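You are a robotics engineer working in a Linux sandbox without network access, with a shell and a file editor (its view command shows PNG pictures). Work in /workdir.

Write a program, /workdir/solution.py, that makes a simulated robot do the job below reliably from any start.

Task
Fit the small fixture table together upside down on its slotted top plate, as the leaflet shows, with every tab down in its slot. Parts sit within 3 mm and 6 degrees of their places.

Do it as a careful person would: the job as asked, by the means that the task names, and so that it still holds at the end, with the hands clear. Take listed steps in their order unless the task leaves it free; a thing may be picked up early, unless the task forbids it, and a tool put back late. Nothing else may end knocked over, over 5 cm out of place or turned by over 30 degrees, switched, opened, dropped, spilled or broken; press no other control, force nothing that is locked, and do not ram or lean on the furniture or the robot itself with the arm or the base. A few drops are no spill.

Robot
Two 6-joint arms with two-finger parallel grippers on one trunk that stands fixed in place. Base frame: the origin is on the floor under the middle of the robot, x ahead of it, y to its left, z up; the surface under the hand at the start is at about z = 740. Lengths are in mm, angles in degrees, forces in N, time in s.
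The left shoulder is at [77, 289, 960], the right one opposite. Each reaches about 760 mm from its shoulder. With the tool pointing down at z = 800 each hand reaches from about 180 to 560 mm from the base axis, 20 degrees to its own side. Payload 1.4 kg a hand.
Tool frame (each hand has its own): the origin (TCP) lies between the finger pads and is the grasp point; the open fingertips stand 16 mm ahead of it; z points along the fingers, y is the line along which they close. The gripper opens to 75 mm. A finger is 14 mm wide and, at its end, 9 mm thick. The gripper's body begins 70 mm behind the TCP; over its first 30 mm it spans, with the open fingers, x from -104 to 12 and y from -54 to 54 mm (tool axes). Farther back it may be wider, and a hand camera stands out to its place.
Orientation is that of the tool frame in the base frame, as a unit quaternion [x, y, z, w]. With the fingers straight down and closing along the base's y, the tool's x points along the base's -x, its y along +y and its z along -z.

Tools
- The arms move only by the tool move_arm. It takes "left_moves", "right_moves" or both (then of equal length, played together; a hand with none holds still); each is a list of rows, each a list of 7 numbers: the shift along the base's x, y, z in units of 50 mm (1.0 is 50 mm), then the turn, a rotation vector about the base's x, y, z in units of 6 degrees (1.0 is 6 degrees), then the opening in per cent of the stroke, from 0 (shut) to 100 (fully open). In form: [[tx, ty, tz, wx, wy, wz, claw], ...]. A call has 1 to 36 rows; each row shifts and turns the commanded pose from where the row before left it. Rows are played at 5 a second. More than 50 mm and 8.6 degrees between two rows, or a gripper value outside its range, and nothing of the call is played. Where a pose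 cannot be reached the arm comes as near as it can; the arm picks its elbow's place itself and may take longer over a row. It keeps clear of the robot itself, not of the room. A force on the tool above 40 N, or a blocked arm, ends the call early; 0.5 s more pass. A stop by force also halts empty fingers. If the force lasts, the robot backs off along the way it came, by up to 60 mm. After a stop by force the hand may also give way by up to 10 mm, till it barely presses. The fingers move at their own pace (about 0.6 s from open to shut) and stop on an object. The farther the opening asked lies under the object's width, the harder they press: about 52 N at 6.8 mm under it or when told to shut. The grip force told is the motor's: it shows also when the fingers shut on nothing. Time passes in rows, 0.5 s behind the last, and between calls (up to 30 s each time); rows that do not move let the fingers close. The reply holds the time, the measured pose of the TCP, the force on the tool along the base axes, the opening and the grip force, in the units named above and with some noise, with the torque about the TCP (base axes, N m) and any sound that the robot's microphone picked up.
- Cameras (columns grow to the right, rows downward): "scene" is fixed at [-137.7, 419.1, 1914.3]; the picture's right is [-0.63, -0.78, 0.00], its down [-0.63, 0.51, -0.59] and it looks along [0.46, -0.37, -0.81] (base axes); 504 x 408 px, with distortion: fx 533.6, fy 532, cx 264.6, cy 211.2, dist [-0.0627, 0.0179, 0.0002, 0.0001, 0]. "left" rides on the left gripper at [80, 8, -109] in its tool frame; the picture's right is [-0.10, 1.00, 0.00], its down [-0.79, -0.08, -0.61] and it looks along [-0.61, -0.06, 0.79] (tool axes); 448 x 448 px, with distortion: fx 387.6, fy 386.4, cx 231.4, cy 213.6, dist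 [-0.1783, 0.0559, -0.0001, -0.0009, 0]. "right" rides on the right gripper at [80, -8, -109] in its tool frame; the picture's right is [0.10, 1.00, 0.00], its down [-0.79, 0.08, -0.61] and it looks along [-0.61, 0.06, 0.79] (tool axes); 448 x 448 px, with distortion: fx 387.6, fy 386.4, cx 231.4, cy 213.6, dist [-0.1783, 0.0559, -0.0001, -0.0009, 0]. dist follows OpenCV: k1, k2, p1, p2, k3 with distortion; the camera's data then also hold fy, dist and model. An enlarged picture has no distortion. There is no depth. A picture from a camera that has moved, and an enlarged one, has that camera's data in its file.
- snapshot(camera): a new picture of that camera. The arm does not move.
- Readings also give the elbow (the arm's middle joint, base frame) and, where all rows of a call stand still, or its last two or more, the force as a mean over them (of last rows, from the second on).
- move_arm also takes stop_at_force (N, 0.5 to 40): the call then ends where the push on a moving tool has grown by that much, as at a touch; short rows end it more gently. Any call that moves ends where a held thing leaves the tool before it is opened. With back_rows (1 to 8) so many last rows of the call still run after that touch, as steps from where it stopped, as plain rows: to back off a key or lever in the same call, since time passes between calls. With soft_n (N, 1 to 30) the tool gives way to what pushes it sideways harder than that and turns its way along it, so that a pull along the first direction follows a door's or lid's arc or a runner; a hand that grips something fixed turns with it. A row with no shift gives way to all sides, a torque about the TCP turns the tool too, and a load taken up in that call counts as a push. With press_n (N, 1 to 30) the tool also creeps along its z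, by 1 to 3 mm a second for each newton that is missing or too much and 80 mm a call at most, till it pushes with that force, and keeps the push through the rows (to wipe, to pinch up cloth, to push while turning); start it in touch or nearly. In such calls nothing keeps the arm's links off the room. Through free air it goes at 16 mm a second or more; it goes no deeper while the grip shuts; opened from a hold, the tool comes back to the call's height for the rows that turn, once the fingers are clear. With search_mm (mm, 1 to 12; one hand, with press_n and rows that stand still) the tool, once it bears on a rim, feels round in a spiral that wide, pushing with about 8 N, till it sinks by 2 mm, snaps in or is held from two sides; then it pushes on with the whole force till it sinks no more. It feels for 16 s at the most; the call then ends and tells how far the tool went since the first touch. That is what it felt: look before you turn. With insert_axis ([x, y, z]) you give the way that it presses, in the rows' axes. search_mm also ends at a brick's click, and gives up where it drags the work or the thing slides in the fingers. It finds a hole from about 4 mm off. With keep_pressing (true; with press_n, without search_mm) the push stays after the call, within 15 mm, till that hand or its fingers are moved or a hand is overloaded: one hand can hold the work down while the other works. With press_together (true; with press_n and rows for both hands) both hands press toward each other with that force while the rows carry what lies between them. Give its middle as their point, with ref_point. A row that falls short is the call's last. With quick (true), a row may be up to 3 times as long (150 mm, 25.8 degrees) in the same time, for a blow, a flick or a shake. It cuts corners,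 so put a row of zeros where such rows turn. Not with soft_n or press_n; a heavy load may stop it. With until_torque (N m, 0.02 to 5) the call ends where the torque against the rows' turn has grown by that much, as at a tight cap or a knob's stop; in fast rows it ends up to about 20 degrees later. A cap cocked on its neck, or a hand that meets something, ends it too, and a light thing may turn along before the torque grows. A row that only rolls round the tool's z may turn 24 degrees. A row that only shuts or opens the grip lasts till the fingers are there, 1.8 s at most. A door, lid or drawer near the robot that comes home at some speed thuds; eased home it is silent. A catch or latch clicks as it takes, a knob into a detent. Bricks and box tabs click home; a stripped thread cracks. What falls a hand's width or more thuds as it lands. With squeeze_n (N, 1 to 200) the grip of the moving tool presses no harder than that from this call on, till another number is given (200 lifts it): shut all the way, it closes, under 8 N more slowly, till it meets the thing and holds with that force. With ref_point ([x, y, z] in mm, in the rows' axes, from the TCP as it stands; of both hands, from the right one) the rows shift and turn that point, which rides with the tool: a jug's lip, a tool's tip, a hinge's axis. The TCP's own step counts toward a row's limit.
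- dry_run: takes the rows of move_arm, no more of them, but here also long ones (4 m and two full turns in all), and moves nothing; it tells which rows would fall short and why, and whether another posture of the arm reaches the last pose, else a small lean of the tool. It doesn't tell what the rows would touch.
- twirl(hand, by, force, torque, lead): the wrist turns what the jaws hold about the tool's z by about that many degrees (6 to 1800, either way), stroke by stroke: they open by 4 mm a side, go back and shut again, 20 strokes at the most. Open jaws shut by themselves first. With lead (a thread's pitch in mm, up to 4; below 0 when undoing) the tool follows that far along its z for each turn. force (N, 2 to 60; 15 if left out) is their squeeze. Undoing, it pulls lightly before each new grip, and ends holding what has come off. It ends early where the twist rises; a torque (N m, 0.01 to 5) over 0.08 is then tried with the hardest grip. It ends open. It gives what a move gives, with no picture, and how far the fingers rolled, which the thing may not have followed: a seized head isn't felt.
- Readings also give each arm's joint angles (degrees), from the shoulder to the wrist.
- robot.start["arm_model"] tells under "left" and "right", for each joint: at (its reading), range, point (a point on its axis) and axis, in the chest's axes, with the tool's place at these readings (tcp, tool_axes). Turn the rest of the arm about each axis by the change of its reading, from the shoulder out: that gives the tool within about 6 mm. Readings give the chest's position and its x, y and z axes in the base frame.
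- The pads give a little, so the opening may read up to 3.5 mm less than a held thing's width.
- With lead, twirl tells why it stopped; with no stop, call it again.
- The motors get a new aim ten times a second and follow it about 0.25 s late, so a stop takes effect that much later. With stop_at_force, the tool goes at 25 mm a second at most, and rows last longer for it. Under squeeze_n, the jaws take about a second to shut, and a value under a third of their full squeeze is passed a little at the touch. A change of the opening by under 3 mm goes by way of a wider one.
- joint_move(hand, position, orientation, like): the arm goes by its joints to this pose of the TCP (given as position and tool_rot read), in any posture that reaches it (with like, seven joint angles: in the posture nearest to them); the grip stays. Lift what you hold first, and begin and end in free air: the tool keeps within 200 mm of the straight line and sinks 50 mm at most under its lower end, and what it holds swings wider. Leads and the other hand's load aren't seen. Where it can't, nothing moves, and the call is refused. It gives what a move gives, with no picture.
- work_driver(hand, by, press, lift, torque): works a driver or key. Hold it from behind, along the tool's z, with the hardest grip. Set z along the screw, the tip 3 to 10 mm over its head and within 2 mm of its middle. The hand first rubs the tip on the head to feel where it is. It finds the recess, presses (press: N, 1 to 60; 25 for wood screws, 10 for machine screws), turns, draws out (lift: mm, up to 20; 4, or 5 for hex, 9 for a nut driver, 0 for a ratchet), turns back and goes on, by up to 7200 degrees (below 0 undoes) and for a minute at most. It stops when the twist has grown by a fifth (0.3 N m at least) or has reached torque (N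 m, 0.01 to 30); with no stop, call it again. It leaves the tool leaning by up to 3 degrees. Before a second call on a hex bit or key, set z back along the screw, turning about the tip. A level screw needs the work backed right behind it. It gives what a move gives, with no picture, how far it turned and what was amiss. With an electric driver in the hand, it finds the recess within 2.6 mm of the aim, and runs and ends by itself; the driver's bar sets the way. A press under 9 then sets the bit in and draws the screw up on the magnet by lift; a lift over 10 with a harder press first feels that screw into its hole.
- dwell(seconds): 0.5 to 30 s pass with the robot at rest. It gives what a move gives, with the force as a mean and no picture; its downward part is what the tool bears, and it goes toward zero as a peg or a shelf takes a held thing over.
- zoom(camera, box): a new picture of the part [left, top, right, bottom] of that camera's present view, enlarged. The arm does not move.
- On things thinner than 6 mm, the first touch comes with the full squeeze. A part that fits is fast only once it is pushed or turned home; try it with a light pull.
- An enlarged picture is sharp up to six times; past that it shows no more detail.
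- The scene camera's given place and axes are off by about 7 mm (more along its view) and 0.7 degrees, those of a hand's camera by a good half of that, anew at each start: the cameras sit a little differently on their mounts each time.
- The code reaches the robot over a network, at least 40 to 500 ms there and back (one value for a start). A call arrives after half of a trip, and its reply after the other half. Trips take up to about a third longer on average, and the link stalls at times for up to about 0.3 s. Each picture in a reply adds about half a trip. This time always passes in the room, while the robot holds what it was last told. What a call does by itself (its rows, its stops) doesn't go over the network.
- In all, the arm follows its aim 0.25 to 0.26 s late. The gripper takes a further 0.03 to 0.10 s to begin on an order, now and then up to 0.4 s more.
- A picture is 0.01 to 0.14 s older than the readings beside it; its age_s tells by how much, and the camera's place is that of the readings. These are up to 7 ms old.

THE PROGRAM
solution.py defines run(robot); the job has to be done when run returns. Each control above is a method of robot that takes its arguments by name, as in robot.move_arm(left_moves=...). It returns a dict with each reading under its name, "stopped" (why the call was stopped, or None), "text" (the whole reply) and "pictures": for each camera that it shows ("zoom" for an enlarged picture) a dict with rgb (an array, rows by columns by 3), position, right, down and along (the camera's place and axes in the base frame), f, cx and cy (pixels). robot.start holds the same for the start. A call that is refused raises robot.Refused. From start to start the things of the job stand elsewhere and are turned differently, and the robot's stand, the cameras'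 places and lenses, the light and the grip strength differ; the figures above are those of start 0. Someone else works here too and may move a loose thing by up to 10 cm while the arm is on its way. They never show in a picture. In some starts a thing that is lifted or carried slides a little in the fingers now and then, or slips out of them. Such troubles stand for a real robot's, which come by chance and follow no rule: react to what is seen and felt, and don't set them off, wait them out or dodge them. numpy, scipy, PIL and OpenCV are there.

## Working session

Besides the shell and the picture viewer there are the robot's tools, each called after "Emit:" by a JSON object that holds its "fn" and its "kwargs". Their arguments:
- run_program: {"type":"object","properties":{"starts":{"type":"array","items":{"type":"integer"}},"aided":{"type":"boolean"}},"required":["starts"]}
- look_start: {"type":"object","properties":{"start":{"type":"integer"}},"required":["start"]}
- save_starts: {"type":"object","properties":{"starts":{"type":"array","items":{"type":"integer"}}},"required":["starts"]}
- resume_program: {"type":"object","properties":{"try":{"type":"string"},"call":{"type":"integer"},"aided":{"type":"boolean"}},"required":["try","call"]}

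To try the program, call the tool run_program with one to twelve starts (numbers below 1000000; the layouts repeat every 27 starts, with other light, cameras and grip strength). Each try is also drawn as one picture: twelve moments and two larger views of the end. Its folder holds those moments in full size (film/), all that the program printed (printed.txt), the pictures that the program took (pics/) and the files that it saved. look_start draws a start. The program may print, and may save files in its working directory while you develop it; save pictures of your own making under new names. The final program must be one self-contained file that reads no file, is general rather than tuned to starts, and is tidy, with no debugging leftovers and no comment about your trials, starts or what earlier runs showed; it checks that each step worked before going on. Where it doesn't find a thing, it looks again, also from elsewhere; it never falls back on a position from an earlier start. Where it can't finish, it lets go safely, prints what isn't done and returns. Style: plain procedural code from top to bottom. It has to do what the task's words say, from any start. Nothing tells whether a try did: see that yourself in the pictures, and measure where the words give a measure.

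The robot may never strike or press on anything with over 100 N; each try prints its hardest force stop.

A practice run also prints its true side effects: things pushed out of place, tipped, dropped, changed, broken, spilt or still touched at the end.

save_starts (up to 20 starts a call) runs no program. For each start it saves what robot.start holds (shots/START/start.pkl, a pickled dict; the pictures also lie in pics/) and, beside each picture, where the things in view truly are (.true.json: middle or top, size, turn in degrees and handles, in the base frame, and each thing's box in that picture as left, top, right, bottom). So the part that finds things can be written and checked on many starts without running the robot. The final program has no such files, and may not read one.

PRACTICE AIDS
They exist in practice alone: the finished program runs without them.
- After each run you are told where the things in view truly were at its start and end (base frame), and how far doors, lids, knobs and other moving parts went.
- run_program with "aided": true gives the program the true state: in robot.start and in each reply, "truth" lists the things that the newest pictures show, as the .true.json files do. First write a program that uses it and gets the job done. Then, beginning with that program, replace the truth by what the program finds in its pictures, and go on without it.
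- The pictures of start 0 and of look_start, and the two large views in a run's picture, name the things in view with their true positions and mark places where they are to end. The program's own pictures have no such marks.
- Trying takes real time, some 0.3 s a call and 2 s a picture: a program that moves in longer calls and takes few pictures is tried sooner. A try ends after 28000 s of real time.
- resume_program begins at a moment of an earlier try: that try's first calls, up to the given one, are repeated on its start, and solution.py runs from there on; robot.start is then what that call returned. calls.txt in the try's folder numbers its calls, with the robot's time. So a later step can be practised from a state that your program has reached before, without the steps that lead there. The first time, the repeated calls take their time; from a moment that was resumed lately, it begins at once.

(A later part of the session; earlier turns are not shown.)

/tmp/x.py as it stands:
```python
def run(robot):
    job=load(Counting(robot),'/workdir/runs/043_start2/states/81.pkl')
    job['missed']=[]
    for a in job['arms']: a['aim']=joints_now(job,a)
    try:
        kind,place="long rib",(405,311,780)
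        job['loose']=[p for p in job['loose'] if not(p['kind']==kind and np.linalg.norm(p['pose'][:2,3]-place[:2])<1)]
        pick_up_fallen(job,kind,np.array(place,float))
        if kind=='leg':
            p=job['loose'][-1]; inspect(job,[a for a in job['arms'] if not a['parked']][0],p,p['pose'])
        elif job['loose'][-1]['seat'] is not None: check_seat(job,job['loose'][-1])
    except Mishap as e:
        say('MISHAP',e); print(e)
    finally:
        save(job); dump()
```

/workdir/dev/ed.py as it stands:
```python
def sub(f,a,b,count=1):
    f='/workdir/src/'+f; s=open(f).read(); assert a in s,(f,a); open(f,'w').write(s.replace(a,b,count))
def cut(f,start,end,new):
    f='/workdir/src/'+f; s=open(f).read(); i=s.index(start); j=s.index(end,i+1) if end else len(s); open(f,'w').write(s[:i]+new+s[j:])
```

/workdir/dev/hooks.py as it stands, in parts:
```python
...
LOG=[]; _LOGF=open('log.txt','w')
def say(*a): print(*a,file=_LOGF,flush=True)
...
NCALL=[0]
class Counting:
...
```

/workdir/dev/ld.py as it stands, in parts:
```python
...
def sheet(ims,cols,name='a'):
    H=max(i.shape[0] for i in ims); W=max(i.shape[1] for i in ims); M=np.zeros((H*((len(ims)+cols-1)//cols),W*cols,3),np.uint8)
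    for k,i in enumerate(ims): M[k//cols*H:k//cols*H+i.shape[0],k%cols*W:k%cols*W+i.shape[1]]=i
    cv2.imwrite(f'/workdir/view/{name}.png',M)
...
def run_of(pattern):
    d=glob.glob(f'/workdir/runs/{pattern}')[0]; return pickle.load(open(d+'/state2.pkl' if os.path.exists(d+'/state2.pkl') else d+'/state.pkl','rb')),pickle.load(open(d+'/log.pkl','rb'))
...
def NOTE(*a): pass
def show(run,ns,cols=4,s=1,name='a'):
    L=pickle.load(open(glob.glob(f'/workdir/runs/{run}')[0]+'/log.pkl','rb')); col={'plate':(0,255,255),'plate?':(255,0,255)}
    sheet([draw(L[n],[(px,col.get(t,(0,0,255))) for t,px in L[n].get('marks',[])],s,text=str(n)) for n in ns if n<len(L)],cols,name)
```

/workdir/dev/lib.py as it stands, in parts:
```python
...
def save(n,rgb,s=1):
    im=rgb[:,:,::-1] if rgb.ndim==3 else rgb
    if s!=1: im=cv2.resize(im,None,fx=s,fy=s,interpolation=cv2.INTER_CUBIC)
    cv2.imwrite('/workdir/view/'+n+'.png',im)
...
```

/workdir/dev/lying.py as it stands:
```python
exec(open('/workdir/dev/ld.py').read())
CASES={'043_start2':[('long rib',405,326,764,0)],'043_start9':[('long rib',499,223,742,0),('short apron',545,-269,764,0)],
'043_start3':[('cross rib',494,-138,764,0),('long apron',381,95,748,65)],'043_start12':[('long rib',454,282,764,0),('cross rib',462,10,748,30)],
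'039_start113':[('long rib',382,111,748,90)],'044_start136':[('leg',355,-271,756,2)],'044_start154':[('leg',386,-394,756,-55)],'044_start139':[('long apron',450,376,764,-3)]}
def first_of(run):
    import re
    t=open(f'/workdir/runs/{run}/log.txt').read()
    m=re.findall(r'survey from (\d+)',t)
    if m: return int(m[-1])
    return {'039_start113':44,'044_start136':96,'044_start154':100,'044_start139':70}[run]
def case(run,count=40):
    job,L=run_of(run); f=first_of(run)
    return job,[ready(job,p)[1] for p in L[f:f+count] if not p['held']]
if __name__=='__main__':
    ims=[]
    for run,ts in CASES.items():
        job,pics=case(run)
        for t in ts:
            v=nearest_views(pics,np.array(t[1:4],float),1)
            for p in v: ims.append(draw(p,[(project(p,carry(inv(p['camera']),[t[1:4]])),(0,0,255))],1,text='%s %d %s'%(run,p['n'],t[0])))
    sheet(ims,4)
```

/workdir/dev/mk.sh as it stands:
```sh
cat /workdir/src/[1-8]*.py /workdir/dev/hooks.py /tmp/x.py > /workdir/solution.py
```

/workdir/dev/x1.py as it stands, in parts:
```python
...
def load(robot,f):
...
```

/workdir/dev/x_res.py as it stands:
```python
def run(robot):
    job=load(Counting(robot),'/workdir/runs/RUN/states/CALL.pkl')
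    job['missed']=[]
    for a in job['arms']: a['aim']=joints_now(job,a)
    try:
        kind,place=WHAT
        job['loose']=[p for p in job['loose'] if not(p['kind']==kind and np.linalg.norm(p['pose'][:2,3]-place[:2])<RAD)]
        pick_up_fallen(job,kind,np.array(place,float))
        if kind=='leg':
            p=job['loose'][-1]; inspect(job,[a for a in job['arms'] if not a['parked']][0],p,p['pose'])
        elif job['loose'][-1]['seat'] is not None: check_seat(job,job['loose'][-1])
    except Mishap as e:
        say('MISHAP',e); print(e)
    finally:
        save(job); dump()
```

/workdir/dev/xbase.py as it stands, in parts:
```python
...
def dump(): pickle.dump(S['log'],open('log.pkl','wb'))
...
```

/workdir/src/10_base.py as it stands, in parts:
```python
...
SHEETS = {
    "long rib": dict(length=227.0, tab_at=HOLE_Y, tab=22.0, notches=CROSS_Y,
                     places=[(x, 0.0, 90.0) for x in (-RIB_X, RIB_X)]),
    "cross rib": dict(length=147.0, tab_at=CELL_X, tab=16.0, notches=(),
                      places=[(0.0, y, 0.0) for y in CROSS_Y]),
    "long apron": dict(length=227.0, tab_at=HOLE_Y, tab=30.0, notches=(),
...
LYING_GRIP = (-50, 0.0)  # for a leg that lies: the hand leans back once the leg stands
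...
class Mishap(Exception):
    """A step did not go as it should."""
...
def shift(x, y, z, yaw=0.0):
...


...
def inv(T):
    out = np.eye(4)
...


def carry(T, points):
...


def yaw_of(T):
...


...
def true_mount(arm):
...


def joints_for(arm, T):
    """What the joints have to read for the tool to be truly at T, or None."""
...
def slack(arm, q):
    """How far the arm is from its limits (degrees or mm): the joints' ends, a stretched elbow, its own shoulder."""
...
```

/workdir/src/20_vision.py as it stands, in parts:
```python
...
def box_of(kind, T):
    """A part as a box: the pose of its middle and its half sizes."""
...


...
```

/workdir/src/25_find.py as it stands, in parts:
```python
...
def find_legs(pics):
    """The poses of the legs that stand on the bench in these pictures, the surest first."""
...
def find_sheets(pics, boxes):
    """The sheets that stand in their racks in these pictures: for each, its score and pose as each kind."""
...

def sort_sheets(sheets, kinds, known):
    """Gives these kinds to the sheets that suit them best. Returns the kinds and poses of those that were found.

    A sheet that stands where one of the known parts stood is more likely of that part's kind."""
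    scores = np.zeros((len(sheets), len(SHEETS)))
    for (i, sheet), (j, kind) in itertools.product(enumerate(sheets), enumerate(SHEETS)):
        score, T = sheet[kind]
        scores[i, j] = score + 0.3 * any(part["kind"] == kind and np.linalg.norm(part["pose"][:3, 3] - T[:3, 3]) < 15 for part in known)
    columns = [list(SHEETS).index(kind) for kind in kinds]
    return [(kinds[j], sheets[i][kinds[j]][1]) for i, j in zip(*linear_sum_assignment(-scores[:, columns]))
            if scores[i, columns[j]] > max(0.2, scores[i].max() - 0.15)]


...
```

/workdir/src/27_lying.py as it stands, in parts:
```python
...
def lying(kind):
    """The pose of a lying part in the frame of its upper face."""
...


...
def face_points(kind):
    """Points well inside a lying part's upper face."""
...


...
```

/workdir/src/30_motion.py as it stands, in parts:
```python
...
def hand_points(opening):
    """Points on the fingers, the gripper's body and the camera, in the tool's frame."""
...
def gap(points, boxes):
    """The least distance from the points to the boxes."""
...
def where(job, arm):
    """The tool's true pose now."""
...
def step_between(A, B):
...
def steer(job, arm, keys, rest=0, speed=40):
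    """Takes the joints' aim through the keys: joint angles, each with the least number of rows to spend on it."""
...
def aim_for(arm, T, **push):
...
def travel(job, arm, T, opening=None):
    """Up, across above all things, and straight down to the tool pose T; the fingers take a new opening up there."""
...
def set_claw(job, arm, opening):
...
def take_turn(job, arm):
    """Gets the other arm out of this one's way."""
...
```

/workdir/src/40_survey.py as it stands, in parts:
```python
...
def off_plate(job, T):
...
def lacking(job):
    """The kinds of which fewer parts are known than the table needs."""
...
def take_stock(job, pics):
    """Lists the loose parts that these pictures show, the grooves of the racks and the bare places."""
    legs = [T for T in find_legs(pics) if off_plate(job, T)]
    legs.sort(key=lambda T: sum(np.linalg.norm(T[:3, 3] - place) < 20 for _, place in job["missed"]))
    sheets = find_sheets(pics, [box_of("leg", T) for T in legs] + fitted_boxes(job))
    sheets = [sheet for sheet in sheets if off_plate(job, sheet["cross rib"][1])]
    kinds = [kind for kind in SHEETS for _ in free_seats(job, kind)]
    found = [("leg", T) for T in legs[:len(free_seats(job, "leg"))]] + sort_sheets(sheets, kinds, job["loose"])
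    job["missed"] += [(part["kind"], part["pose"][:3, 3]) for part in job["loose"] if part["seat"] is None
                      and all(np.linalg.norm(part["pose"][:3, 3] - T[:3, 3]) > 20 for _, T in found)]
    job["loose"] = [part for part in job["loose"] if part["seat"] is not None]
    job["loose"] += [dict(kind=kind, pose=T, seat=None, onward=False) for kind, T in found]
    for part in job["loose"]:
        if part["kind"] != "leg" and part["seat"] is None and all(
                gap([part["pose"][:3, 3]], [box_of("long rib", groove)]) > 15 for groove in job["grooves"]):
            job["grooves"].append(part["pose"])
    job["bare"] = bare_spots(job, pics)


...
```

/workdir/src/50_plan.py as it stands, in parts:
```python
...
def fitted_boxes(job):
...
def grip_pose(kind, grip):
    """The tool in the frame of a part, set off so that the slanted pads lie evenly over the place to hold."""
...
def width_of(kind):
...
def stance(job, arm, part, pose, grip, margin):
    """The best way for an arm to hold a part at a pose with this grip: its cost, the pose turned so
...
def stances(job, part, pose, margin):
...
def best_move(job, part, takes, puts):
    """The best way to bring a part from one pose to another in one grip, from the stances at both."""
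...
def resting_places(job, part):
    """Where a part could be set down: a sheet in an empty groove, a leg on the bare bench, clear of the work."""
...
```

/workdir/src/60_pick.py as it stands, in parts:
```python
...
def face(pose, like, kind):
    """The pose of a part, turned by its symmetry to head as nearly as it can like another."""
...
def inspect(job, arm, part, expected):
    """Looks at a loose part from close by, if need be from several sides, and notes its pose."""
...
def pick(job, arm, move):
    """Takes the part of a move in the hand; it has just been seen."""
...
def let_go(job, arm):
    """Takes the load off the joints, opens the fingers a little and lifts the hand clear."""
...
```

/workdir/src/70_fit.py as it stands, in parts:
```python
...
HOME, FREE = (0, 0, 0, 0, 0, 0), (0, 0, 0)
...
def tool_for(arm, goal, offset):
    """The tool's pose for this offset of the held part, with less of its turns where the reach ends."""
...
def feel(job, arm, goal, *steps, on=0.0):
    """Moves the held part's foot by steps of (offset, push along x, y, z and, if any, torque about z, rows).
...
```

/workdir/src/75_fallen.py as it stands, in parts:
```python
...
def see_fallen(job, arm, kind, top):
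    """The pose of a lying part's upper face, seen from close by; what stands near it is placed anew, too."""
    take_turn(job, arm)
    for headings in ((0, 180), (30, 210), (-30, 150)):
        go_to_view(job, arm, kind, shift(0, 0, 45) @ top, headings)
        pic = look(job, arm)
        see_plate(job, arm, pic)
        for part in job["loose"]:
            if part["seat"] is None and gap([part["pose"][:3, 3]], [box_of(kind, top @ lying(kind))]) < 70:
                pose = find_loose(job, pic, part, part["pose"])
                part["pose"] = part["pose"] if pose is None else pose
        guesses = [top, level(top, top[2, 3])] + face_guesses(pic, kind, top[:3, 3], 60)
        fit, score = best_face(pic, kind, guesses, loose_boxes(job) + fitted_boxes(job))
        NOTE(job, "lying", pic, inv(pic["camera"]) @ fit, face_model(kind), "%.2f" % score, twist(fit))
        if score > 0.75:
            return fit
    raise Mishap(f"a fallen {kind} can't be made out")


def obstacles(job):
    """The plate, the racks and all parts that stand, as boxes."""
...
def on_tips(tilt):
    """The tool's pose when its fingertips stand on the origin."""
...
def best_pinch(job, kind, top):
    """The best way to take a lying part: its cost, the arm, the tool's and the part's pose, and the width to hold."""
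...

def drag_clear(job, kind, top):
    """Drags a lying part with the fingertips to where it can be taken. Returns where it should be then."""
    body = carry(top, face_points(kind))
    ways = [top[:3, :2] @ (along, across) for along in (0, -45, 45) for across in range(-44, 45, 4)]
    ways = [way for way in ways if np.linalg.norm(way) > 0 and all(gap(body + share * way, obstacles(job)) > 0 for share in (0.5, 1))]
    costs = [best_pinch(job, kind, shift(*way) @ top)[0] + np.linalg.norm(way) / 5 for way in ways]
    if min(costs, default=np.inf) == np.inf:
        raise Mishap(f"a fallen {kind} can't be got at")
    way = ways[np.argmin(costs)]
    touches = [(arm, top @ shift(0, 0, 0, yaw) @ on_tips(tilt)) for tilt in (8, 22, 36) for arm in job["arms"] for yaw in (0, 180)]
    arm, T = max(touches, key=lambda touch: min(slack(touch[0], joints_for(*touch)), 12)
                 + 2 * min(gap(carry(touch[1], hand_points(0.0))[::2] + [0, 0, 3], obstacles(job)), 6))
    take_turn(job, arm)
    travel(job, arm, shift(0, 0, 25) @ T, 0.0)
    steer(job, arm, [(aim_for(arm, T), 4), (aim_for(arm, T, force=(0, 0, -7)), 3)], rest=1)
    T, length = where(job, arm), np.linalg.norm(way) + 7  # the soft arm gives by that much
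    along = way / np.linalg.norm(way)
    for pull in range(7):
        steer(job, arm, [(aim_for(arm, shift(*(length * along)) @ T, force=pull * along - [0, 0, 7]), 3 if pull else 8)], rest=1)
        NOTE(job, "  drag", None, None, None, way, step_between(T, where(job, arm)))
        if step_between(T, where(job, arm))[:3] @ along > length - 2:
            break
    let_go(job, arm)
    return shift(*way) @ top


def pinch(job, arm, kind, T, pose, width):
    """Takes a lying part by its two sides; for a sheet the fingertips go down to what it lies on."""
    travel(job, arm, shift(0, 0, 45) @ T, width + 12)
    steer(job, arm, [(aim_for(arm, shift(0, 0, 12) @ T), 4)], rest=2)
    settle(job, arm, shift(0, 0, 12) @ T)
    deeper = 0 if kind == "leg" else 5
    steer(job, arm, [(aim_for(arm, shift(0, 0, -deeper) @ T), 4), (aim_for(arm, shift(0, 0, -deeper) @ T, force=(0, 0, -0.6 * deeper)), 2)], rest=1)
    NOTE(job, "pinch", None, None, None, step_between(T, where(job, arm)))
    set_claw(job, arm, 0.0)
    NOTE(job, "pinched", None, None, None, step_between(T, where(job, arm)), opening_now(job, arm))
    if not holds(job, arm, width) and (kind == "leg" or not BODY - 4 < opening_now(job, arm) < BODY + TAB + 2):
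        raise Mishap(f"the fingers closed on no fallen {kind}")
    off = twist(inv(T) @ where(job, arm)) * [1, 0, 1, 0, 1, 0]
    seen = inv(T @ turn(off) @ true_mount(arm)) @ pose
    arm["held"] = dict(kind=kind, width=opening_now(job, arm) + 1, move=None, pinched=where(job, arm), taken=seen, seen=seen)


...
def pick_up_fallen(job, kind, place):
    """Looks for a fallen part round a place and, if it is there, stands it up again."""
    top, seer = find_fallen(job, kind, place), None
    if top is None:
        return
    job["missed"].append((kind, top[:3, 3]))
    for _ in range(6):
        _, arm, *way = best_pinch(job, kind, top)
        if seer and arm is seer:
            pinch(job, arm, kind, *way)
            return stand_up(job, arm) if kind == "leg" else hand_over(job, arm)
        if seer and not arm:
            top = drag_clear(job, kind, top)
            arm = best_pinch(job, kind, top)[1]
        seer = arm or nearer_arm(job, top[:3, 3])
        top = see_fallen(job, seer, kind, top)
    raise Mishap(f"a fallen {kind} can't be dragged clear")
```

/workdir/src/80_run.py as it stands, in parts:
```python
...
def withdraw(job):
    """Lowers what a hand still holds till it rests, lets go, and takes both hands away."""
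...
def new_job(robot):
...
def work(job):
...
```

```bash
cd /workdir; cut -c1-150 runs/047_start2/log.txt | grep -v "plate\|inspect" | head -40; python3 -c "
exec(open('/workdir/dev/ld.py').read())
job=pickle.load(open('runs/043_start2/states/81.pkl','rb'))
for p in job['loose']: print(p['kind'],p['pose'][:2,3].round())
print([g[:2,3].round() for g in job['grooves']])
show('047_start2',[3,4,5,6,7],3,1)"; tail -20 runs/043_start2/log.txt | cut -c1-150
```

```text
 181.1 fallen #0 0.83 [ 391.3  334.2  768.8   -0.    -0.  -179.4]
 190.1 lying #1 0.82 [ 390.8  335.5  770.    -0.    -0.  -179.2]
 217.1   drag  [  0.2 -16.    0. ] [ 0.3 -6.   0.1  3.7  0.2  0.1]
 218.5   drag  [  0.2 -16.    0. ] [ 0.3 -7.7 -0.2  3.3  0.2  0.1]
 219.9   drag  [  0.2 -16.    0. ] [  0.3 -11.5  -0.2   2.6   0.1  -0. ]
 221.4   drag  [  0.2 -16.    0. ] [  0.2 -11.9  -0.1   2.5   0.2  -0. ]
 222.8   drag  [  0.2 -16.    0. ] [  0.3 -12.6  -0.2   2.7   0.1   0.1]
 224.2   drag  [  0.2 -16.    0. ] [  0.3 -12.9  -0.2   2.5   0.2  -0. ]
 225.7   drag  [  0.2 -16.    0. ] [  0.6 -15.9  -0.4   2.1   0.1  -0. ]
 234.1 lying #2 0.86 [ 390.9  328.   770.3   -0.    -0.  -179.1]
 260.7   drag  [  0.2 -12.    0. ] [-0.2 -3.6  0.2  3.6 -0.3  0. ]
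 262.1   drag  [  0.2 -12.    0. ] [-0.2 -4.   0.3  3.7 -0.3  0.1]
 263.6   drag  [  0.2 -12.    0. ] [-0.1 -4.2  0.1  3.8 -0.4  0.1]
 265.0   drag  [  0.2 -12.    0. ] [-0.  -4.7 -0.   3.7 -0.5  0. ]
 266.4   drag  [  0.2 -12.    0. ] [ 0.  -5.3  0.1  3.7 -0.4  0. ]
 267.8   drag  [  0.2 -12.    0. ] [ 0.  -5.7  0.1  3.7 -0.5 -0.1]
 269.3   drag  [  0.2 -12.    0. ] [ 0.2 -7.1  0.1  3.4 -0.5 -0.1]
 277.6 lying #3 0.90 [ 390.8  327.5  770.3   -0.    -0.  -179.1]
 303.9   drag  [  0.2 -12.    0. ] [ 0.1 -4.8 -0.1  2.5  0.  -0. ]
 305.3   drag  [  0.2 -12.    0. ] [ 0.1 -5.3 -0.1  2.8  0.   0. ]
 306.7   drag  [  0.2 -12.    0. ] [ 0.1 -5.3 -0.3  2.6 -0.3  0. ]
 308.2   drag  [  0.2 -12.    0. ] [ 0.1 -5.7 -0.3  2.7 -0.4 -0. ]
 309.6   drag  [  0.2 -12.    0. ] [ 0.  -6.  -0.1  2.7 -0.3  0. ]
 311.0   drag  [  0.2 -12.    0. ] [ 0.1 -6.4 -0.   2.7 -0.3  0. ]
 312.4   drag  [  0.2 -12.    0. ] [  0.9 -23.3  -0.2  -0.6  -0.3  -0.7]
 320.6 lying #4 0.89 [ 390.8  324.5  770.6   -0.     0.  -179.3]
 344.8   drag  [ 0.1 -8.  -0. ] [-0.  -3.1 -0.1  2.6  0.1 -0.1]
 346.2   drag  [ 0.1 -8.  -0. ] [-0.1 -3.3 -0.2  2.7 -0.2 -0.1]
 347.7   drag  [ 0.1 -8.  -0. ] [-0.2 -3.6 -0.2  2.6 -0.1  0. ]
 349.1   drag  [ 0.1 -8.  -0. ] [ 0.3 -8.3 -0.1  2.1 -0.2  0.1]
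 350.5   drag  [ 0.1 -8.  -0. ] [  0.2 -15.7  -0.4   0.4  -0.3  -0.1]
 358.7 lying #5 0.90 [ 392.   312.2  770.    -0.1    0.  -179.2]
 370.1 pinch  [ 0.3 -0.7 -1.7 -0.1 -0.1 -0. ]
 371.1 pinched  [ 0.6 -0.3 -1.9  0.1 -0.1 -0.1] 41.2
 383.6 OFFER  [ 70.8  48.5 112.5 -74.9 101.6 -86.4] 41.2 (12, 0.0) [ 439.3 -161.5] False
 389.4 offered #6 0.76 [-0.6 -1.2 -1.9 -0.5  0.6  0. ]
 395.3 above  [-0.6  0.1  4.7  0.1 -0.4  0.1]
 397.3 grasp  [ 0.4  0.8  0.4  0.2 -0.1 -0.1] 4.7
 397.3 held #7 0.71 85 [-0.   0.1 -0.  -0.  -0.  -0.2]
 417.6   feel  [ 0.  -7.  27.  -3.   3.2  0. ] -> [ 9.2 -1.5 42.  -1.9  0.8 -0.1]
leg [ 292. -133.]
leg [ 240. -201.]
leg [ 320. -346.]
leg [ 351. -404.]
long apron [394. 358.]
cross rib [ 439. -121.]
cross rib [ 442. -240.]
cross rib [ 440. -200.]
short apron [ 444. -280.]
long apron [394. 404.]
short apron [ 444. -320.]
long rib [393. 265.]
[array([394., 358.]), array([ 439., -121.]), array([ 442., -240.]), array([ 440., -200.]), array([ 439., -161.]), array([ 444., -280.]), array([394., 404.]), array([393., 311.]), array([ 444., -320.]), array([393., 265.])]
 166.9 above  [-0.1  0.7  4.3  0.1  0.1 -0.1]
 168.8 grasp  [ 1.   1.4 -0.2  0.4 -0.2  0.2] 4.3
 168.8 held #31 0.81 94 [ 0.1  0.1  0.  -0.   0.   0.1]
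 171.4   feel  [ 0. -5. 18. 10.  0.  0.] -> [-0.7 -1.7 15.2 10.1  0.4 -0. ]
---- call 81
survey from 32
leg [ 291. -132.]
leg [ 240. -201.]
leg [ 320. -345.]
leg [ 352. -404.]
long apron [394. 357.]
cross rib [ 440. -122.]
cross rib [ 442. -241.]
cross rib [ 440. -202.]
cross rib [ 440. -161.]
short apron [ 444. -280.]
short apron [ 443. -321.]
long apron [393. 405.]
long rib [393. 265.]
long rib [333. -74.]
```

```bash
cd /workdir; cat > /tmp/e.py <<'E'
exec(open('/workdir/dev/ed.py').read())
cut('75_fallen.py','def drag_clear','def pinch(job','''def drag_clear(job, kind, top):
    """Drags a lying part with the fingertips till it can be taken. Returns about where it should be then."""
    body, boxes = carry(top, face_points(kind)), obstacles(job)
    ways = [top[:3, :2] @ (along, across) for along in (0, -45, 45) for across in range(-44, 45, 4) if along or across]
    options = [(best_pinch(job, kind, shift(*way) @ top), way) for way in ways
               if all(gap(body + share * way, boxes) > 0 for share in (0.5, 1))]
    options = [(cost + np.linalg.norm(way) / 5, way, rest[1]) for (cost, *rest), way in options if cost < np.inf]
    if not options:
        raise Mishap(f"a fallen {kind} can't be got at")
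    _, way, grip = min(options, key=lambda option: option[0])
    spot = top @ shift(0.7 * carry(inv(top), grip[:3, 3] - way)[0], 0, 0)
    touches = [(arm, spot @ shift(0, 0, 0, yaw) @ on_tips(tilt))
               for tilt in (8, 22, 36) for arm in job["arms"] for yaw in (0, 180)]
    arm, T = max(touches, key=lambda touch: min(slack(touch[0], joints_for(*touch)), 12)
                 + 2 * min(gap(carry(touch[1], hand_points(0.0))[::2] + [0, 0, 3], boxes), 6))
    take_turn(job, arm)
    travel(job, arm, shift(0, 0, 25) @ T, 0.0)
    steer(job, arm, [(aim_for(arm, T), 4), (aim_for(arm, T, force=(0, 0, -7)), 3)], rest=1)
    T, along = where(job, arm), way / np.linalg.norm(way)
    length = np.linalg.norm(way) + 4  # the soft arm gives a little
    for pull in range(8):
        aim = aim_for(arm, shift(*(length * along)) @ T, force=pull * along - [0, 0, 7])
        steer(job, arm, [(aim, 3 if pull else 8)], rest=1)
        NOTE(job, "  drag", None, None, None, way, step_between(T, where(job, arm)))
        if step_between(T, where(job, arm))[:3] @ along > length - 3:
            break
    let_go(job, arm)
    return shift(*way) @ top


''')
sub('75_fallen.py','for _ in range(6):','for _ in range(8):')
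cut('40_survey.py','    for part in job["loose"]:\n        if part["kind"] != "leg" and part["seat"] is None and all(','    job["bare"] = bare_spots','''    job["grooves"] = job["grooves"] or [T for kind, T in found if kind != "leg"]
''')
sub('40_survey.py','sort_sheets(sheets, kinds, job["loose"])','sort_sheets(sheets, kinds, job["loose"], job["missed"])')
sub('25_find.py','def sort_sheets(sheets, kinds, known):','def sort_sheets(sheets, kinds, known, missed):')
sub('25_find.py','''    A sheet that stands where one of the known parts stood is more likely of that part's kind."""''','''    A sheet is more likely of a kind that is known to stand there, and less of one that was missed there."""''')
sub('25_find.py','''        scores[i, j] = score + 0.3 * any(part["kind"] == kind and np.linalg.norm(part["pose"][:3, 3] - T[:3, 3]) < 15 for part in known)
''','''        misses = sum(lost == kind and np.linalg.norm(place - T[:3, 3]) < 15 for lost, place in missed)
        stood = any(part["kind"] == kind and np.linalg.norm(part["pose"][:3, 3] - T[:3, 3]) < 15 for part in known)
        scores[i, j] = score + 0.3 * stood - 0.3 * misses
''')
E
python3 /tmp/e.py; cat > /tmp/t.py <<'E'
__name__='x'
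exec(open('/workdir/dev/lying.py').read())
for run in ('043_start2','043_start9','043_start3','043_start12','044_start139','039_start113'):
    job,pics=case(run,24)
    legs = [T for T in find_legs(pics) if off_plate(job, T)]
    sheets = find_sheets(pics, [box_of("leg", T) for T in legs] + fitted_boxes(job))
    sheets = [sheet for sheet in sheets if off_plate(job, sheet["cross rib"][1])]
    print(run,len(pics),CASES[run])
    for s in sheets: print('  ',s['cross rib'][1][:2,3].round(),round(yaw_of(s['cross rib'][1])),' '.join('%.2f'%s[k][0] for k in SHEETS))
E
python3 /tmp/t.py
```

```text
043_start2 24 [('long rib', 405, 326, 764, 0)]
   [354. 357.] 1 0.60 0.43 0.72 0.45
   [ 441. -121.] 1 0.33 0.54 0.47 0.47
   [ 442. -241.] 1 0.21 0.51 0.32 0.44
   [ 440. -202.] 1 0.27 0.44 0.35 0.42
   [ 440. -161.] 1 0.39 0.45 0.45 0.45
   [ 438. -280.] 1 0.18 0.45 0.27 0.57
   [ 448. -321.] 0 0.33 0.39 0.39 0.39
   [392. 265.] 1 0.93 0.50 0.56 0.41
   [354. 404.] 1 0.52 0.42 0.60 0.41
   [373. -74.] 0 0.28 0.32 0.32 0.32
043_start9 24 [('long rib', 499, 223, 742, 0), ('short apron', 545, -269, 764, 0)]
   [470. 358.] 0 0.41 0.39 0.50 0.41
   [ 554. -201.] 0 0.26 0.59 0.39 0.47
   [548. 405.] 1 0.48 0.43 0.57 0.42
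   [ 554. -162.] 0 0.18 0.50 0.32 0.41
   [ 555. -122.] 0 0.24 0.51 0.35 0.45
   [ 554. -241.] 0 0.20 0.64 0.34 0.50
   [ 550. -323.] 0 0.23 0.49 0.35 0.65
   [509. 312.] 1 0.74 0.52 0.43 0.41
043_start3 24 [('cross rib', 494, -138, 764, 0), ('long apron', 381, 95, 748, 65)]
   [497. -76.] 0 0.07 0.64 0.23 0.46
   [ 497. -113.] 0 0.24 0.69 0.43 0.45
   [ 492. -234.] 0 0.37 0.50 0.45 0.70
   [ 497. -194.] 0 0.16 0.69 0.34 0.46
   [ 503. -274.] 0 0.40 0.48 0.48 0.60
   [456. 312.] 0 0.68 0.39 0.41 0.39
   [497. 451.] 0 0.50 0.42 0.58 0.43
   [417. 358.] 0 0.96 0.52 0.56 0.47
043_start12 24 [('long rib', 454, 282, 764, 0), ('cross rib', 462, 10, 748, 30)]
   [412. 354.] 0 0.66 0.47 0.78 0.49
   [ 492. -165.] 0 0.14 0.67 0.29 0.47
   [ 493. -203.] 0 0.19 0.67 0.34 0.48
   [ 498. -285.] 0 0.38 0.46 0.46 0.58
   [ 493. -244.] 0 0.26 0.67 0.40 0.49
   [ 499. -324.] 0 0.38 0.46 0.46 0.58
   [492. 401.] 0 0.57 0.46 0.65 0.46
   [490. 310.] 0 0.84 0.37 0.52 0.41
044_start139 24 [('long apron', 450, 376, 764, -3)]
   [ 496. -295.] -1 0.39 0.45 0.46 0.48
   [ 495. -335.] -1 0.38 0.45 0.46 0.51
039_start113 24 [('long rib', 382, 111, 748, 90)]
   [394. 431.] -4 0.71 0.51 0.81 0.51
   [ 437. -182.] -4 0.38 0.44 0.44 0.44
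   [ 440. -142.] -4 0.34 0.55 0.47 0.47
   [ 442. -101.] -4 0.13 0.68 0.30 0.45
   [470. 378.] -3 0.45 0.45 0.52 0.45
   [ 435. -223.] -4 0.21 0.51 0.31 0.46
   [ 427. -260.] -3 0.24 0.47 0.35 0.61
   [ 425. -300.] -3 0.24 0.46 0.34 0.58
```

```bash
cd /workdir; cat > /tmp/e.py <<'E'
exec(open('/workdir/dev/ed.py').read())
sub('25_find.py','''    A sheet is more likely of a kind that is known to stand there, and less of one that was missed there."""''','''    A sheet is more likely of a kind that is known to stand there, and less likely where one was missed."""''')
sub('25_find.py','''        misses = sum(lost == kind and np.linalg.norm(place - T[:3, 3]) < 15 for lost, place in missed)
''','''        gone = any(gap([place], [box_of(kind, T)]) < 8 for _, place in missed)
''')
sub('25_find.py','0.3 * stood - 0.3 * misses','0.3 * stood - 0.15 * gone')
E
python3 /tmp/e.py; sed 's/RUN/044_start136/; s/CALL.pkl/125.pkl/; s/WHAT/"leg",(350,-300,800)/; s/RAD/60/' dev/x_res.py > /tmp/x.py; sh dev/mk.sh; python3 -c "
exec(open('/workdir/dev/ld.py').read())
job=pickle.load(open('runs/044_start136/states/125.pkl','rb'))
for p in job['loose']: print(p['kind'],p['pose'][:2,3].round())
print(len(job['fitted']),job['plate'][:3,3],[a['parked'] for a in job['arms']],[a['held'] for a in job['arms']])"; grep -n "call\|MISHAP\|MOVE" runs/044_start136/log.txt | head -30 | cut -c1-140
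```

```text
leg [329. -59.]
leg [312.  56.]
leg [ 271. -272.]
cross rib [491. -44.]
cross rib [ 489. -125.]
cross rib [489. -84.]
short apron [ 487. -205.]
cross rib [ 488. -165.]
short apron [ 486. -245.]
long apron [470. 481.]
long apron [472. 435.]
leg [ 342. -352.]
2 [443.36 144.22 746.32] [True, False] [None, None]
1:---- call 58
2: 118.3 MOVE  long rib left (20, 0.0) [464.5 389.4] [481.4 141.8] seat 
25:---- call 85
26: 188.8 MOVE  long rib left (20, 0.0) [463.5 343.4] [404.5 145.3] seat 
49:---- call 112
50: 238.0 MOVE  leg right (20, 0.0) [ 362.9 -171.5] [ 342. -352.]  
56: 273.4 MISHAP  the right arm was stopped: stopped in row 24 (right hand): the held thing left the tool; the commanded pose is now the mea
57:---- call 125
58: 277.7 MOVE  leg left (20, 0.0) [329.4 -59.4] [ 270. -184.]  
65:---- call 139
66: 318.1 MOVE  leg right (20, 0.0) [311.6  56.4] [294. 176.]  
73:---- call 154
74: 366.8 MOVE  leg left (20, 0.0) [292.6 173.4] [294. 320.]  
81:---- call 169
82: 412.6 MOVE  cross rib right (35, 0.0) [ 488.6 -124.7] [442.2 118. ] seat 
101:---- call 193
102: 468.3 MOVE  cross rib left (35, 0.0) [489.4 -84.5] [447.  220.7] seat 
119:---- call 215
120: 521.2 MOVE  cross rib left (28, 0.0) [491.  -44.2] [444.3 170. ] seat 
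136:---- call 236
137: 557.4 MOVE  cross rib right (20, 0.0) [ 488.4 -165.3] [439.9  65.1] seat 
153:---- call 257
154: 596.3 MOVE  long apron left (20, 0.0) [471.8 435.3] [518.2 140.6] seat 
177:---- call 284
178: 649.3 MOVE  long apron left (20, 0.0) [470.5 480.8] [367.  146.4] seat 
200:---- call 310
201: 695.6 MOVE  short apron right (20, 0.0) [ 486.6 -204.6] [438.4  28.3] seat onward
221:---- call 333
222: 743.8 MOVE  short apron left (20, 0.0) [439.6  25.5] [447.2 257.4] seat 
245:---- call 360
```

Emit:
{"fn": "resume_program", "kwargs": {"try": "044_start136", "call": 125}}

```text
start 136: the program ran to its end; ended at 295 s after 8 calls; force stops 0; side effects: none; picture: runs/048_start136/film.png
truly, at the start (base frame, mm): long rib middle [454.0, 407.0, 767.0], turned 0.0 degrees; long rib middle [454.0, 361.0, 767.0], turned 0.0 degrees; cross rib middle [494.0, -25.0, 767.0], turned 0.0 degrees; cross rib middle [494.0, -65.0, 767.0], turned 0.0 degrees; cross rib middle [494.0, -105.0, 767.0], turned 0.0 degrees; cross rib middle [494.0, -145.0, 767.0], turned 0.0 degrees; long apron middle [454.0, 499.0, 767.0], turned 0.0 degrees; long apron middle [454.0, 453.0, 767.0], turned 0.0 degrees; short apron middle [494.0, -185.0, 767.0], turned 0.0 degrees; short apron middle [494.0, -225.0, 767.0], turned 0.0 degrees; square leg middle [313.0, 68.0, 785.0], turned -120.0 degrees; square leg middle [371.0, -157.0, 785.0], turned 38.0 degrees; square leg middle [333.0, -47.0, 785.0], turned 112.0 degrees; square leg middle [283.0, -262.0, 785.0], turned -108.0 degrees; drive roll middle [359.0, -475.0, 746.0], turned -90.0 degrees; slotted top plate middle [439.0, 160.0, 743.0], turned -90.0 degrees
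truly, at the end (base frame, mm): long rib middle [477.0, 160.0, 761.0], turned -90.0 degrees; long rib middle [400.0, 160.0, 761.0], turned -90.0 degrees; cross rib middle [494.0, -25.0, 767.0], turned 0.0 degrees; cross rib middle [494.0, -65.0, 767.0], turned 0.0 degrees; cross rib middle [494.0, -105.0, 767.0], turned 0.0 degrees; cross rib middle [494.0, -145.0, 767.0], turned 0.0 degrees; long apron middle [454.0, 499.0, 767.0], turned 0.0 degrees; long apron middle [454.0, 453.0, 767.0], turned 0.0 degrees; short apron middle [494.0, -185.0, 767.0], turned 0.0 degrees; short apron middle [494.0, -225.0, 767.0], turned 0.0 degrees; square leg middle [313.0, 68.0, 785.0], turned -120.0 degrees; square leg middle [359.0, -333.0, 785.0], turned -2.0 degrees; square leg middle [333.0, -47.0, 785.0], turned 112.0 degrees; square leg middle [283.0, -262.0, 785.0], turned -108.0 degrees; drive roll middle [359.0, -475.0, 746.0], turned -90.0 degrees; pressure arm middle [446.0, -500.0, 754.0], turned -86.0 degrees
the right arm can't get a view of a long apron
```

```bash
cd /workdir; cat runs/048_start136/log.txt | cut -c1-140; sed -n '49,58p' runs/044_start136/log.txt | cut -c1-200;  grep -n "call\|MISHAP\|MOVE" runs/044_start136/log.txt | tail -32 | cut -c1-140; grep -n "call\|MISHAP\|MOVE" runs/044_start154/log.txt | tail -22 | cut -c1-140
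```

```text
 280.4 fallen #0 0.71 [ 346.2 -350.   790.3    0.     0.   173.7]
 285.0 fallen #1 0.00 [ 197.7 -229.5  775.     0.     0.    92. ]
 289.6 fallen #2 0.44 [ 356.3 -342.9  776.3    0.     0.     8.3]
 294.5 fallen #3 0.00 [ 267.1 -290.8  775.     0.     0.    68. ]
MISHAP the right arm can't get a view of a long apron
---- call 112
 238.0 MOVE  leg right (20, 0.0) [ 362.9 -171.5] [ 342. -352.]  
 260.2 inspect #38 leg 1.00 [0.1 0.7 0.  0.  0.  0.2] [ 0.   0.   0.8 -0.  -0.1  0.1]
 262.8 there #39 1.00 [-0.1 -0.4  0.4  0.  -0.1  0.1]
 265.1 above  [ 0.5  0.3  2.7 -0.1 -0.5  0.1]
 267.5 grasp  [ 0.1  0.4  0.9 -0.1 -0.4 -0. ] 31.1
 267.5 held #40 0.90 97 [-0.2  0.4  1.2 -0.1 -0.1 -0.1]
 273.4 MISHAP  the right arm was stopped: stopped in row 24 (right hand): the held thing left the tool; the commanded pose is now the measured one
---- call 125
 277.7 MOVE  leg left (20, 0.0) [329.4 -59.4] [ 270. -184.]  
81:---- call 169
82: 412.6 MOVE  cross rib right (35, 0.0) [ 488.6 -124.7] [442.2 118. ] seat 
101:---- call 193
102: 468.3 MOVE  cross rib left (35, 0.0) [489.4 -84.5] [447.  220.7] seat 
119:---- call 215
120: 521.2 MOVE  cross rib left (28, 0.0) [491.  -44.2] [444.3 170. ] seat 
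136:---- call 236
137: 557.4 MOVE  cross rib right (20, 0.0) [ 488.4 -165.3] [439.9  65.1] seat 
153:---- call 257
154: 596.3 MOVE  long apron left (20, 0.0) [471.8 435.3] [518.2 140.6] seat 
177:---- call 284
178: 649.3 MOVE  long apron left (20, 0.0) [470.5 480.8] [367.  146.4] seat 
200:---- call 310
201: 695.6 MOVE  short apron right (20, 0.0) [ 486.6 -204.6] [438.4  28.3] seat onward
221:---- call 333
222: 743.8 MOVE  short apron left (20, 0.0) [439.6  25.5] [447.2 257.4] seat 
245:---- call 360
246: 796.3 MOVE  short apron right (20, 0.0) [ 485.8 -244.6] [439.   28.1] seat 
268:---- call 386
269: 844.0 MOVE  leg right (35, 0.0) [ 270.5 -272.2] [496.1  43.2] seat 
274: 859.3 MISHAP  the fingers did not get down over a leg
275:---- call 472
276: 975.0 MOVE  leg left (20, 0.0) [ 268.9 -180.9] [503.8 237.9] seat 
295:---- call 496
296:1053.1 MOVE  leg left (12, 0.0) [288.3 318.8] [389.5 243.3] seat 
316:---- call 520
317:1096.8 MOVE  leg right (20, 0.0) [ 270.1 -271.8] [381.9  48.5] seat 
336:1141.9 MISHAP  no leg is to be seen
337:1261.2 MISHAP  no leg is to be seen
338:1408.1 MISHAP  no leg is to be seen
339:1552.9 MISHAP  no leg is to be seen
340:1701.9 MISHAP  no leg is to be seen
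176: 590.4 MOVE  short apron right (20, 0.0) [ 440.8 -331.2] [390.2 -60.3] seat onward
196:---- call 285
197: 644.1 MOVE  short apron left (20, 0.0) [390.5 -61.3] [395.4 171. ] seat 
222:---- call 314
223: 707.5 MOVE  short apron right (12, 0.0) [ 440.8 -290.8] [390.1 -60. ] seat 
247:---- call 342
248: 764.9 MOVE  leg left (20, 0.0) [216.9 -52.4] [450.9 151.9] seat 
267:---- call 366
268: 824.3 MOVE  leg right (20, 0.0) [ 411.9 -448.7] [447.7 -42.4] seat 
274: 847.4 MISHAP  the right arm was stopped: stopped in row 10 (right hand): the held thing left the tool; the commanded pose is now the me
275:---- call 379
276: 852.6 MOVE  leg right (20, 0.0) [ 303.3 -267.4] [447.7 -42.4] seat 
295:---- call 402
296: 899.5 MOVE  leg right (28, 0.0) [ 413.  -449.6] [338.1 153.2] seat 
297: 910.5 MISHAP  a leg is not where it was
298:---- call 486
299:1048.9 MOVE  leg right (20, 0.0) [ 307.5 -382.6] [333.3 -41.5] seat 
319:1126.2 MISHAP  no leg is to be seen
320:1264.3 MISHAP  no leg is to be seen
321:1429.8 MISHAP  no leg is to be seen
322:1595.1 MISHAP  no leg is to be seen
323:1763.3 MISHAP  no leg is to be seen
```

```bash
cd /workdir; cat > /tmp/t.py <<'E'
__name__='x'
exec(open('/workdir/dev/lying.py').read())
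for run,t in (('044_start136',(355,-271,772,2)),('044_start154',(386,-394,772,-55))):
    job,L=run_of(run); kind='leg'
    print([(p['kind'],p['pose'][:2,3].round()) for p in job['loose']],len(job['bare']))
    for yaw in range(0,180,30):
        top=shift(t[0],t[1],772,yaw); t0=time.time()
        c,arm,*w=best_pinch(job,kind,top)
        if not arm: print(yaw,'none'); continue
        T,pose,width=w; arm['held']=dict(kind='leg',seen=inv(T@true_mount(arm))@pose)
        part = dict(kind="leg", pose=pose, seat=None, onward=False)
        places = sorted(resting_places(job, part), key=lambda pose: abs(np.linalg.norm(pose[:2, 3] - arm["points"][0][:2]) - 340))
        options = [stance(job, arm, part, pose @ shift(0, 0, 0, yaw), LYING_GRIP, 3) for pose in places[:25] for yaw in (0, 30, 60)]
        cost, goal, _ = min([option for option in options if not option[2]], key=lambda option: option[0], default=(np.inf, None, []))
        print(yaw,'%.1f'%c,arm['side'],joints_for(arm,T).round(),'tool z',T[:3,2].round(2),'low',carry(T,hand_points(44))[:,2].min().round(),'|',round(cost,1),None if goal is None else (goal[:2,3],joints_for(arm,goal@grip_pose('leg',LYING_GRIP)).round()),round(time.time()-t0,1))
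        arm['held']=None
E
python3 /tmp/t.py
```

```text
[] 319
0 4.8 right [ 12.  15. 165. -42.  95.   6.] tool z [ 0.64  0.   -0.77] low 743.0 | 2.6 (array([ 294., -520.]), array([-65.,  56.,  90.,  67.,  51.,  40.])) 4.0
30 1.0 right [ -3.  15. 161. -34.  67. -29.] tool z [ 0.56  0.32 -0.77] low 743.0 | 2.6 (array([ 294., -520.]), array([-65.,  56.,  90.,  67.,  51.,  40.])) 3.6
60 0.0 right [-11.  21. 145.  -3.  50. -69.] tool z [ 0.32  0.56 -0.77] low 743.0 | 2.6 (array([ 294., -520.]), array([-65.,  56.,  90.,  67.,  51.,  40.])) 3.7
90 0.0 left [ 56.  73.  44.  29.  72. -27.] tool z [-0.   -0.64 -0.77] low 743.0 | 2.7 (array([294., 488.]), array([-66.,  51., 100.,  67.,  53.,  42.])) 6.6
120 0.0 left [61. 67. 57. 18. 95.  1.] tool z [ 0.32 -0.56 -0.77] low 743.0 | 2.7 (array([294., 488.]), array([-66.,  51., 100.,  67.,  53.,  42.])) 6.6
150 0.0 right [ 24.  16. 155. -22. 119.  43.] tool z [ 0.56 -0.32 -0.77] low 743.0 | 2.6 (array([ 294., -520.]), array([-65.,  56.,  90.,  67.,  51.,  40.])) 6.6
[] 353
0 0.0 right [-21.  20. 153. -32.  76. -20.] tool z [ 0.64  0.   -0.77] low 743.0 | 2.7 (array([ 294., -496.]), array([-64.,  52.,  96.,  66.,  52.,  40.])) 7.1
30 0.0 right [-30.  24. 141.  -7.  56. -57.] tool z [ 0.56  0.32 -0.77] low 743.0 | 2.7 (array([ 294., -496.]), array([-64.,  52.,  96.,  66.,  52.,  40.])) 7.6
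60 0.0 right [-32.  34. 119.  29.  51. -97.] tool z [ 0.32  0.56 -0.77] low 743.0 | 2.7 (array([ 294., -496.]), array([-64.,  52.,  96.,  66.,  52.,  40.])) 6.8
90 0.0 right [  3.  33. 120.  27. 130.  89.] tool z [-0.   -0.64 -0.77] low 743.0 | 2.7 (array([ 294., -496.]), array([-64.,  52.,  96.,  66.,  52.,  40.])) 6.5
120 0.0 right [ -0.  23. 142.  -9. 124.  49.] tool z [ 0.32 -0.56 -0.77] low 743.0 | 2.7 (array([ 294., -496.]), array([-64.,  52.,  96.,  66.,  52.,  40.])) 6.8
150 0.0 right [ -9.  20. 154. -33. 103.  13.] tool z [ 0.56 -0.32 -0.77] low 743.0 | 2.7 (array([ 294., -496.]), array([-64.,  52.,  96.,  66.,  52.,  40.])) 7.7
```

```bash
cd /workdir; cat > dev/x_drop2.py <<'E'
class Done(Exception): pass
_next_move=next_move; DROPPED=[]
def forced(job):
    rng=np.random.default_rng(int(job['robot'].start['pictures']['scene']['rgb'].sum())%100000)
    kind=KINDSET[rng.integers(len(KINDSET))]
    parts=[p for p in job['loose'] if p['kind']==kind]; rng.shuffle(parts)
    for part in parts:
        st=stances(job,part,part['pose'],0); move=best_move(job,part,st,st)
        if move['cost']<15 and not move['blockers']: break
    arm=move['arm']; job['move']=move
    take_turn(job,arm); inspect(job,arm,part,move['source']); pick(job,arm,move); goal=part['pose']; s=rng.choice([-1,1])
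    onplate=rng.random()<ONPLATE
    if onplate:
        T=face(shift(*(job['plate'][:2,3]+rng.uniform(-50,50,2)),830 if kind=='leg' else 782,rng.uniform(0,180)),part['pose'],kind)
        if slack(arm,joints_for(arm,tool_for(arm,T,(0,0,25,0,0,0))))>3: goal=T; travel(job,arm,tool_for(arm,goal,(0,0,25,0,0,0)))
    if kind=='leg':
        a=rng.uniform(0,6.28); off=(0,0,22,28*np.cos(a),28*np.sin(a),0)
    else: off=(0,-5*s,18,12*s,0,0)
    feel(job,arm,goal,((0,0,22,0,0,0),FREE,4),(off,FREE,5),(off,FREE,2))
    say('FORCED',kind,arm['side'],goal[:2,3].round(),np.round(off),onplate)
    held,arm['held']=arm['held'],None; set_claw(job,arm,width_of(kind)+22); steer(job,arm,[(joints_for(arm,shift(0,0,50)@where(job,arm)),4)])
    set_claw(job,arm,0.0); arm['held']=held
    raise Mishap('forced drop')
def next_move(job,kind):
    if not DROPPED and kind==WHEN: DROPPED.append(1); forced(job)
    if DROPPED and not lacking(job) and STOP: raise Done
    return _next_move(job,kind)
_puf=pick_up_fallen
def pick_up_fallen(job,kind,place):
    os.makedirs('states',exist_ok=True); save(job,'states/%d'%NCALL[0]); say('---- call',NCALL[0],'FALLEN',kind,place.round(),'pics',len(LOG)); return _puf(job,kind,place)
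def run(robot):
    job=new_job(Counting(robot))
    try: work(job)
    except Done:
        say('DONE',[(p['kind'],p['pose'][:2,3].round()) for p in job['loose']]); withdraw(job); print('recovered')
    finally:
        save(job); dump()
E
(echo "KINDSET=['leg']; ONPLATE=0; WHEN='long rib'; STOP=True"; cat dev/x_drop2.py) > /tmp/x.py; sh dev/mk.sh
```

```text
(no output)
```

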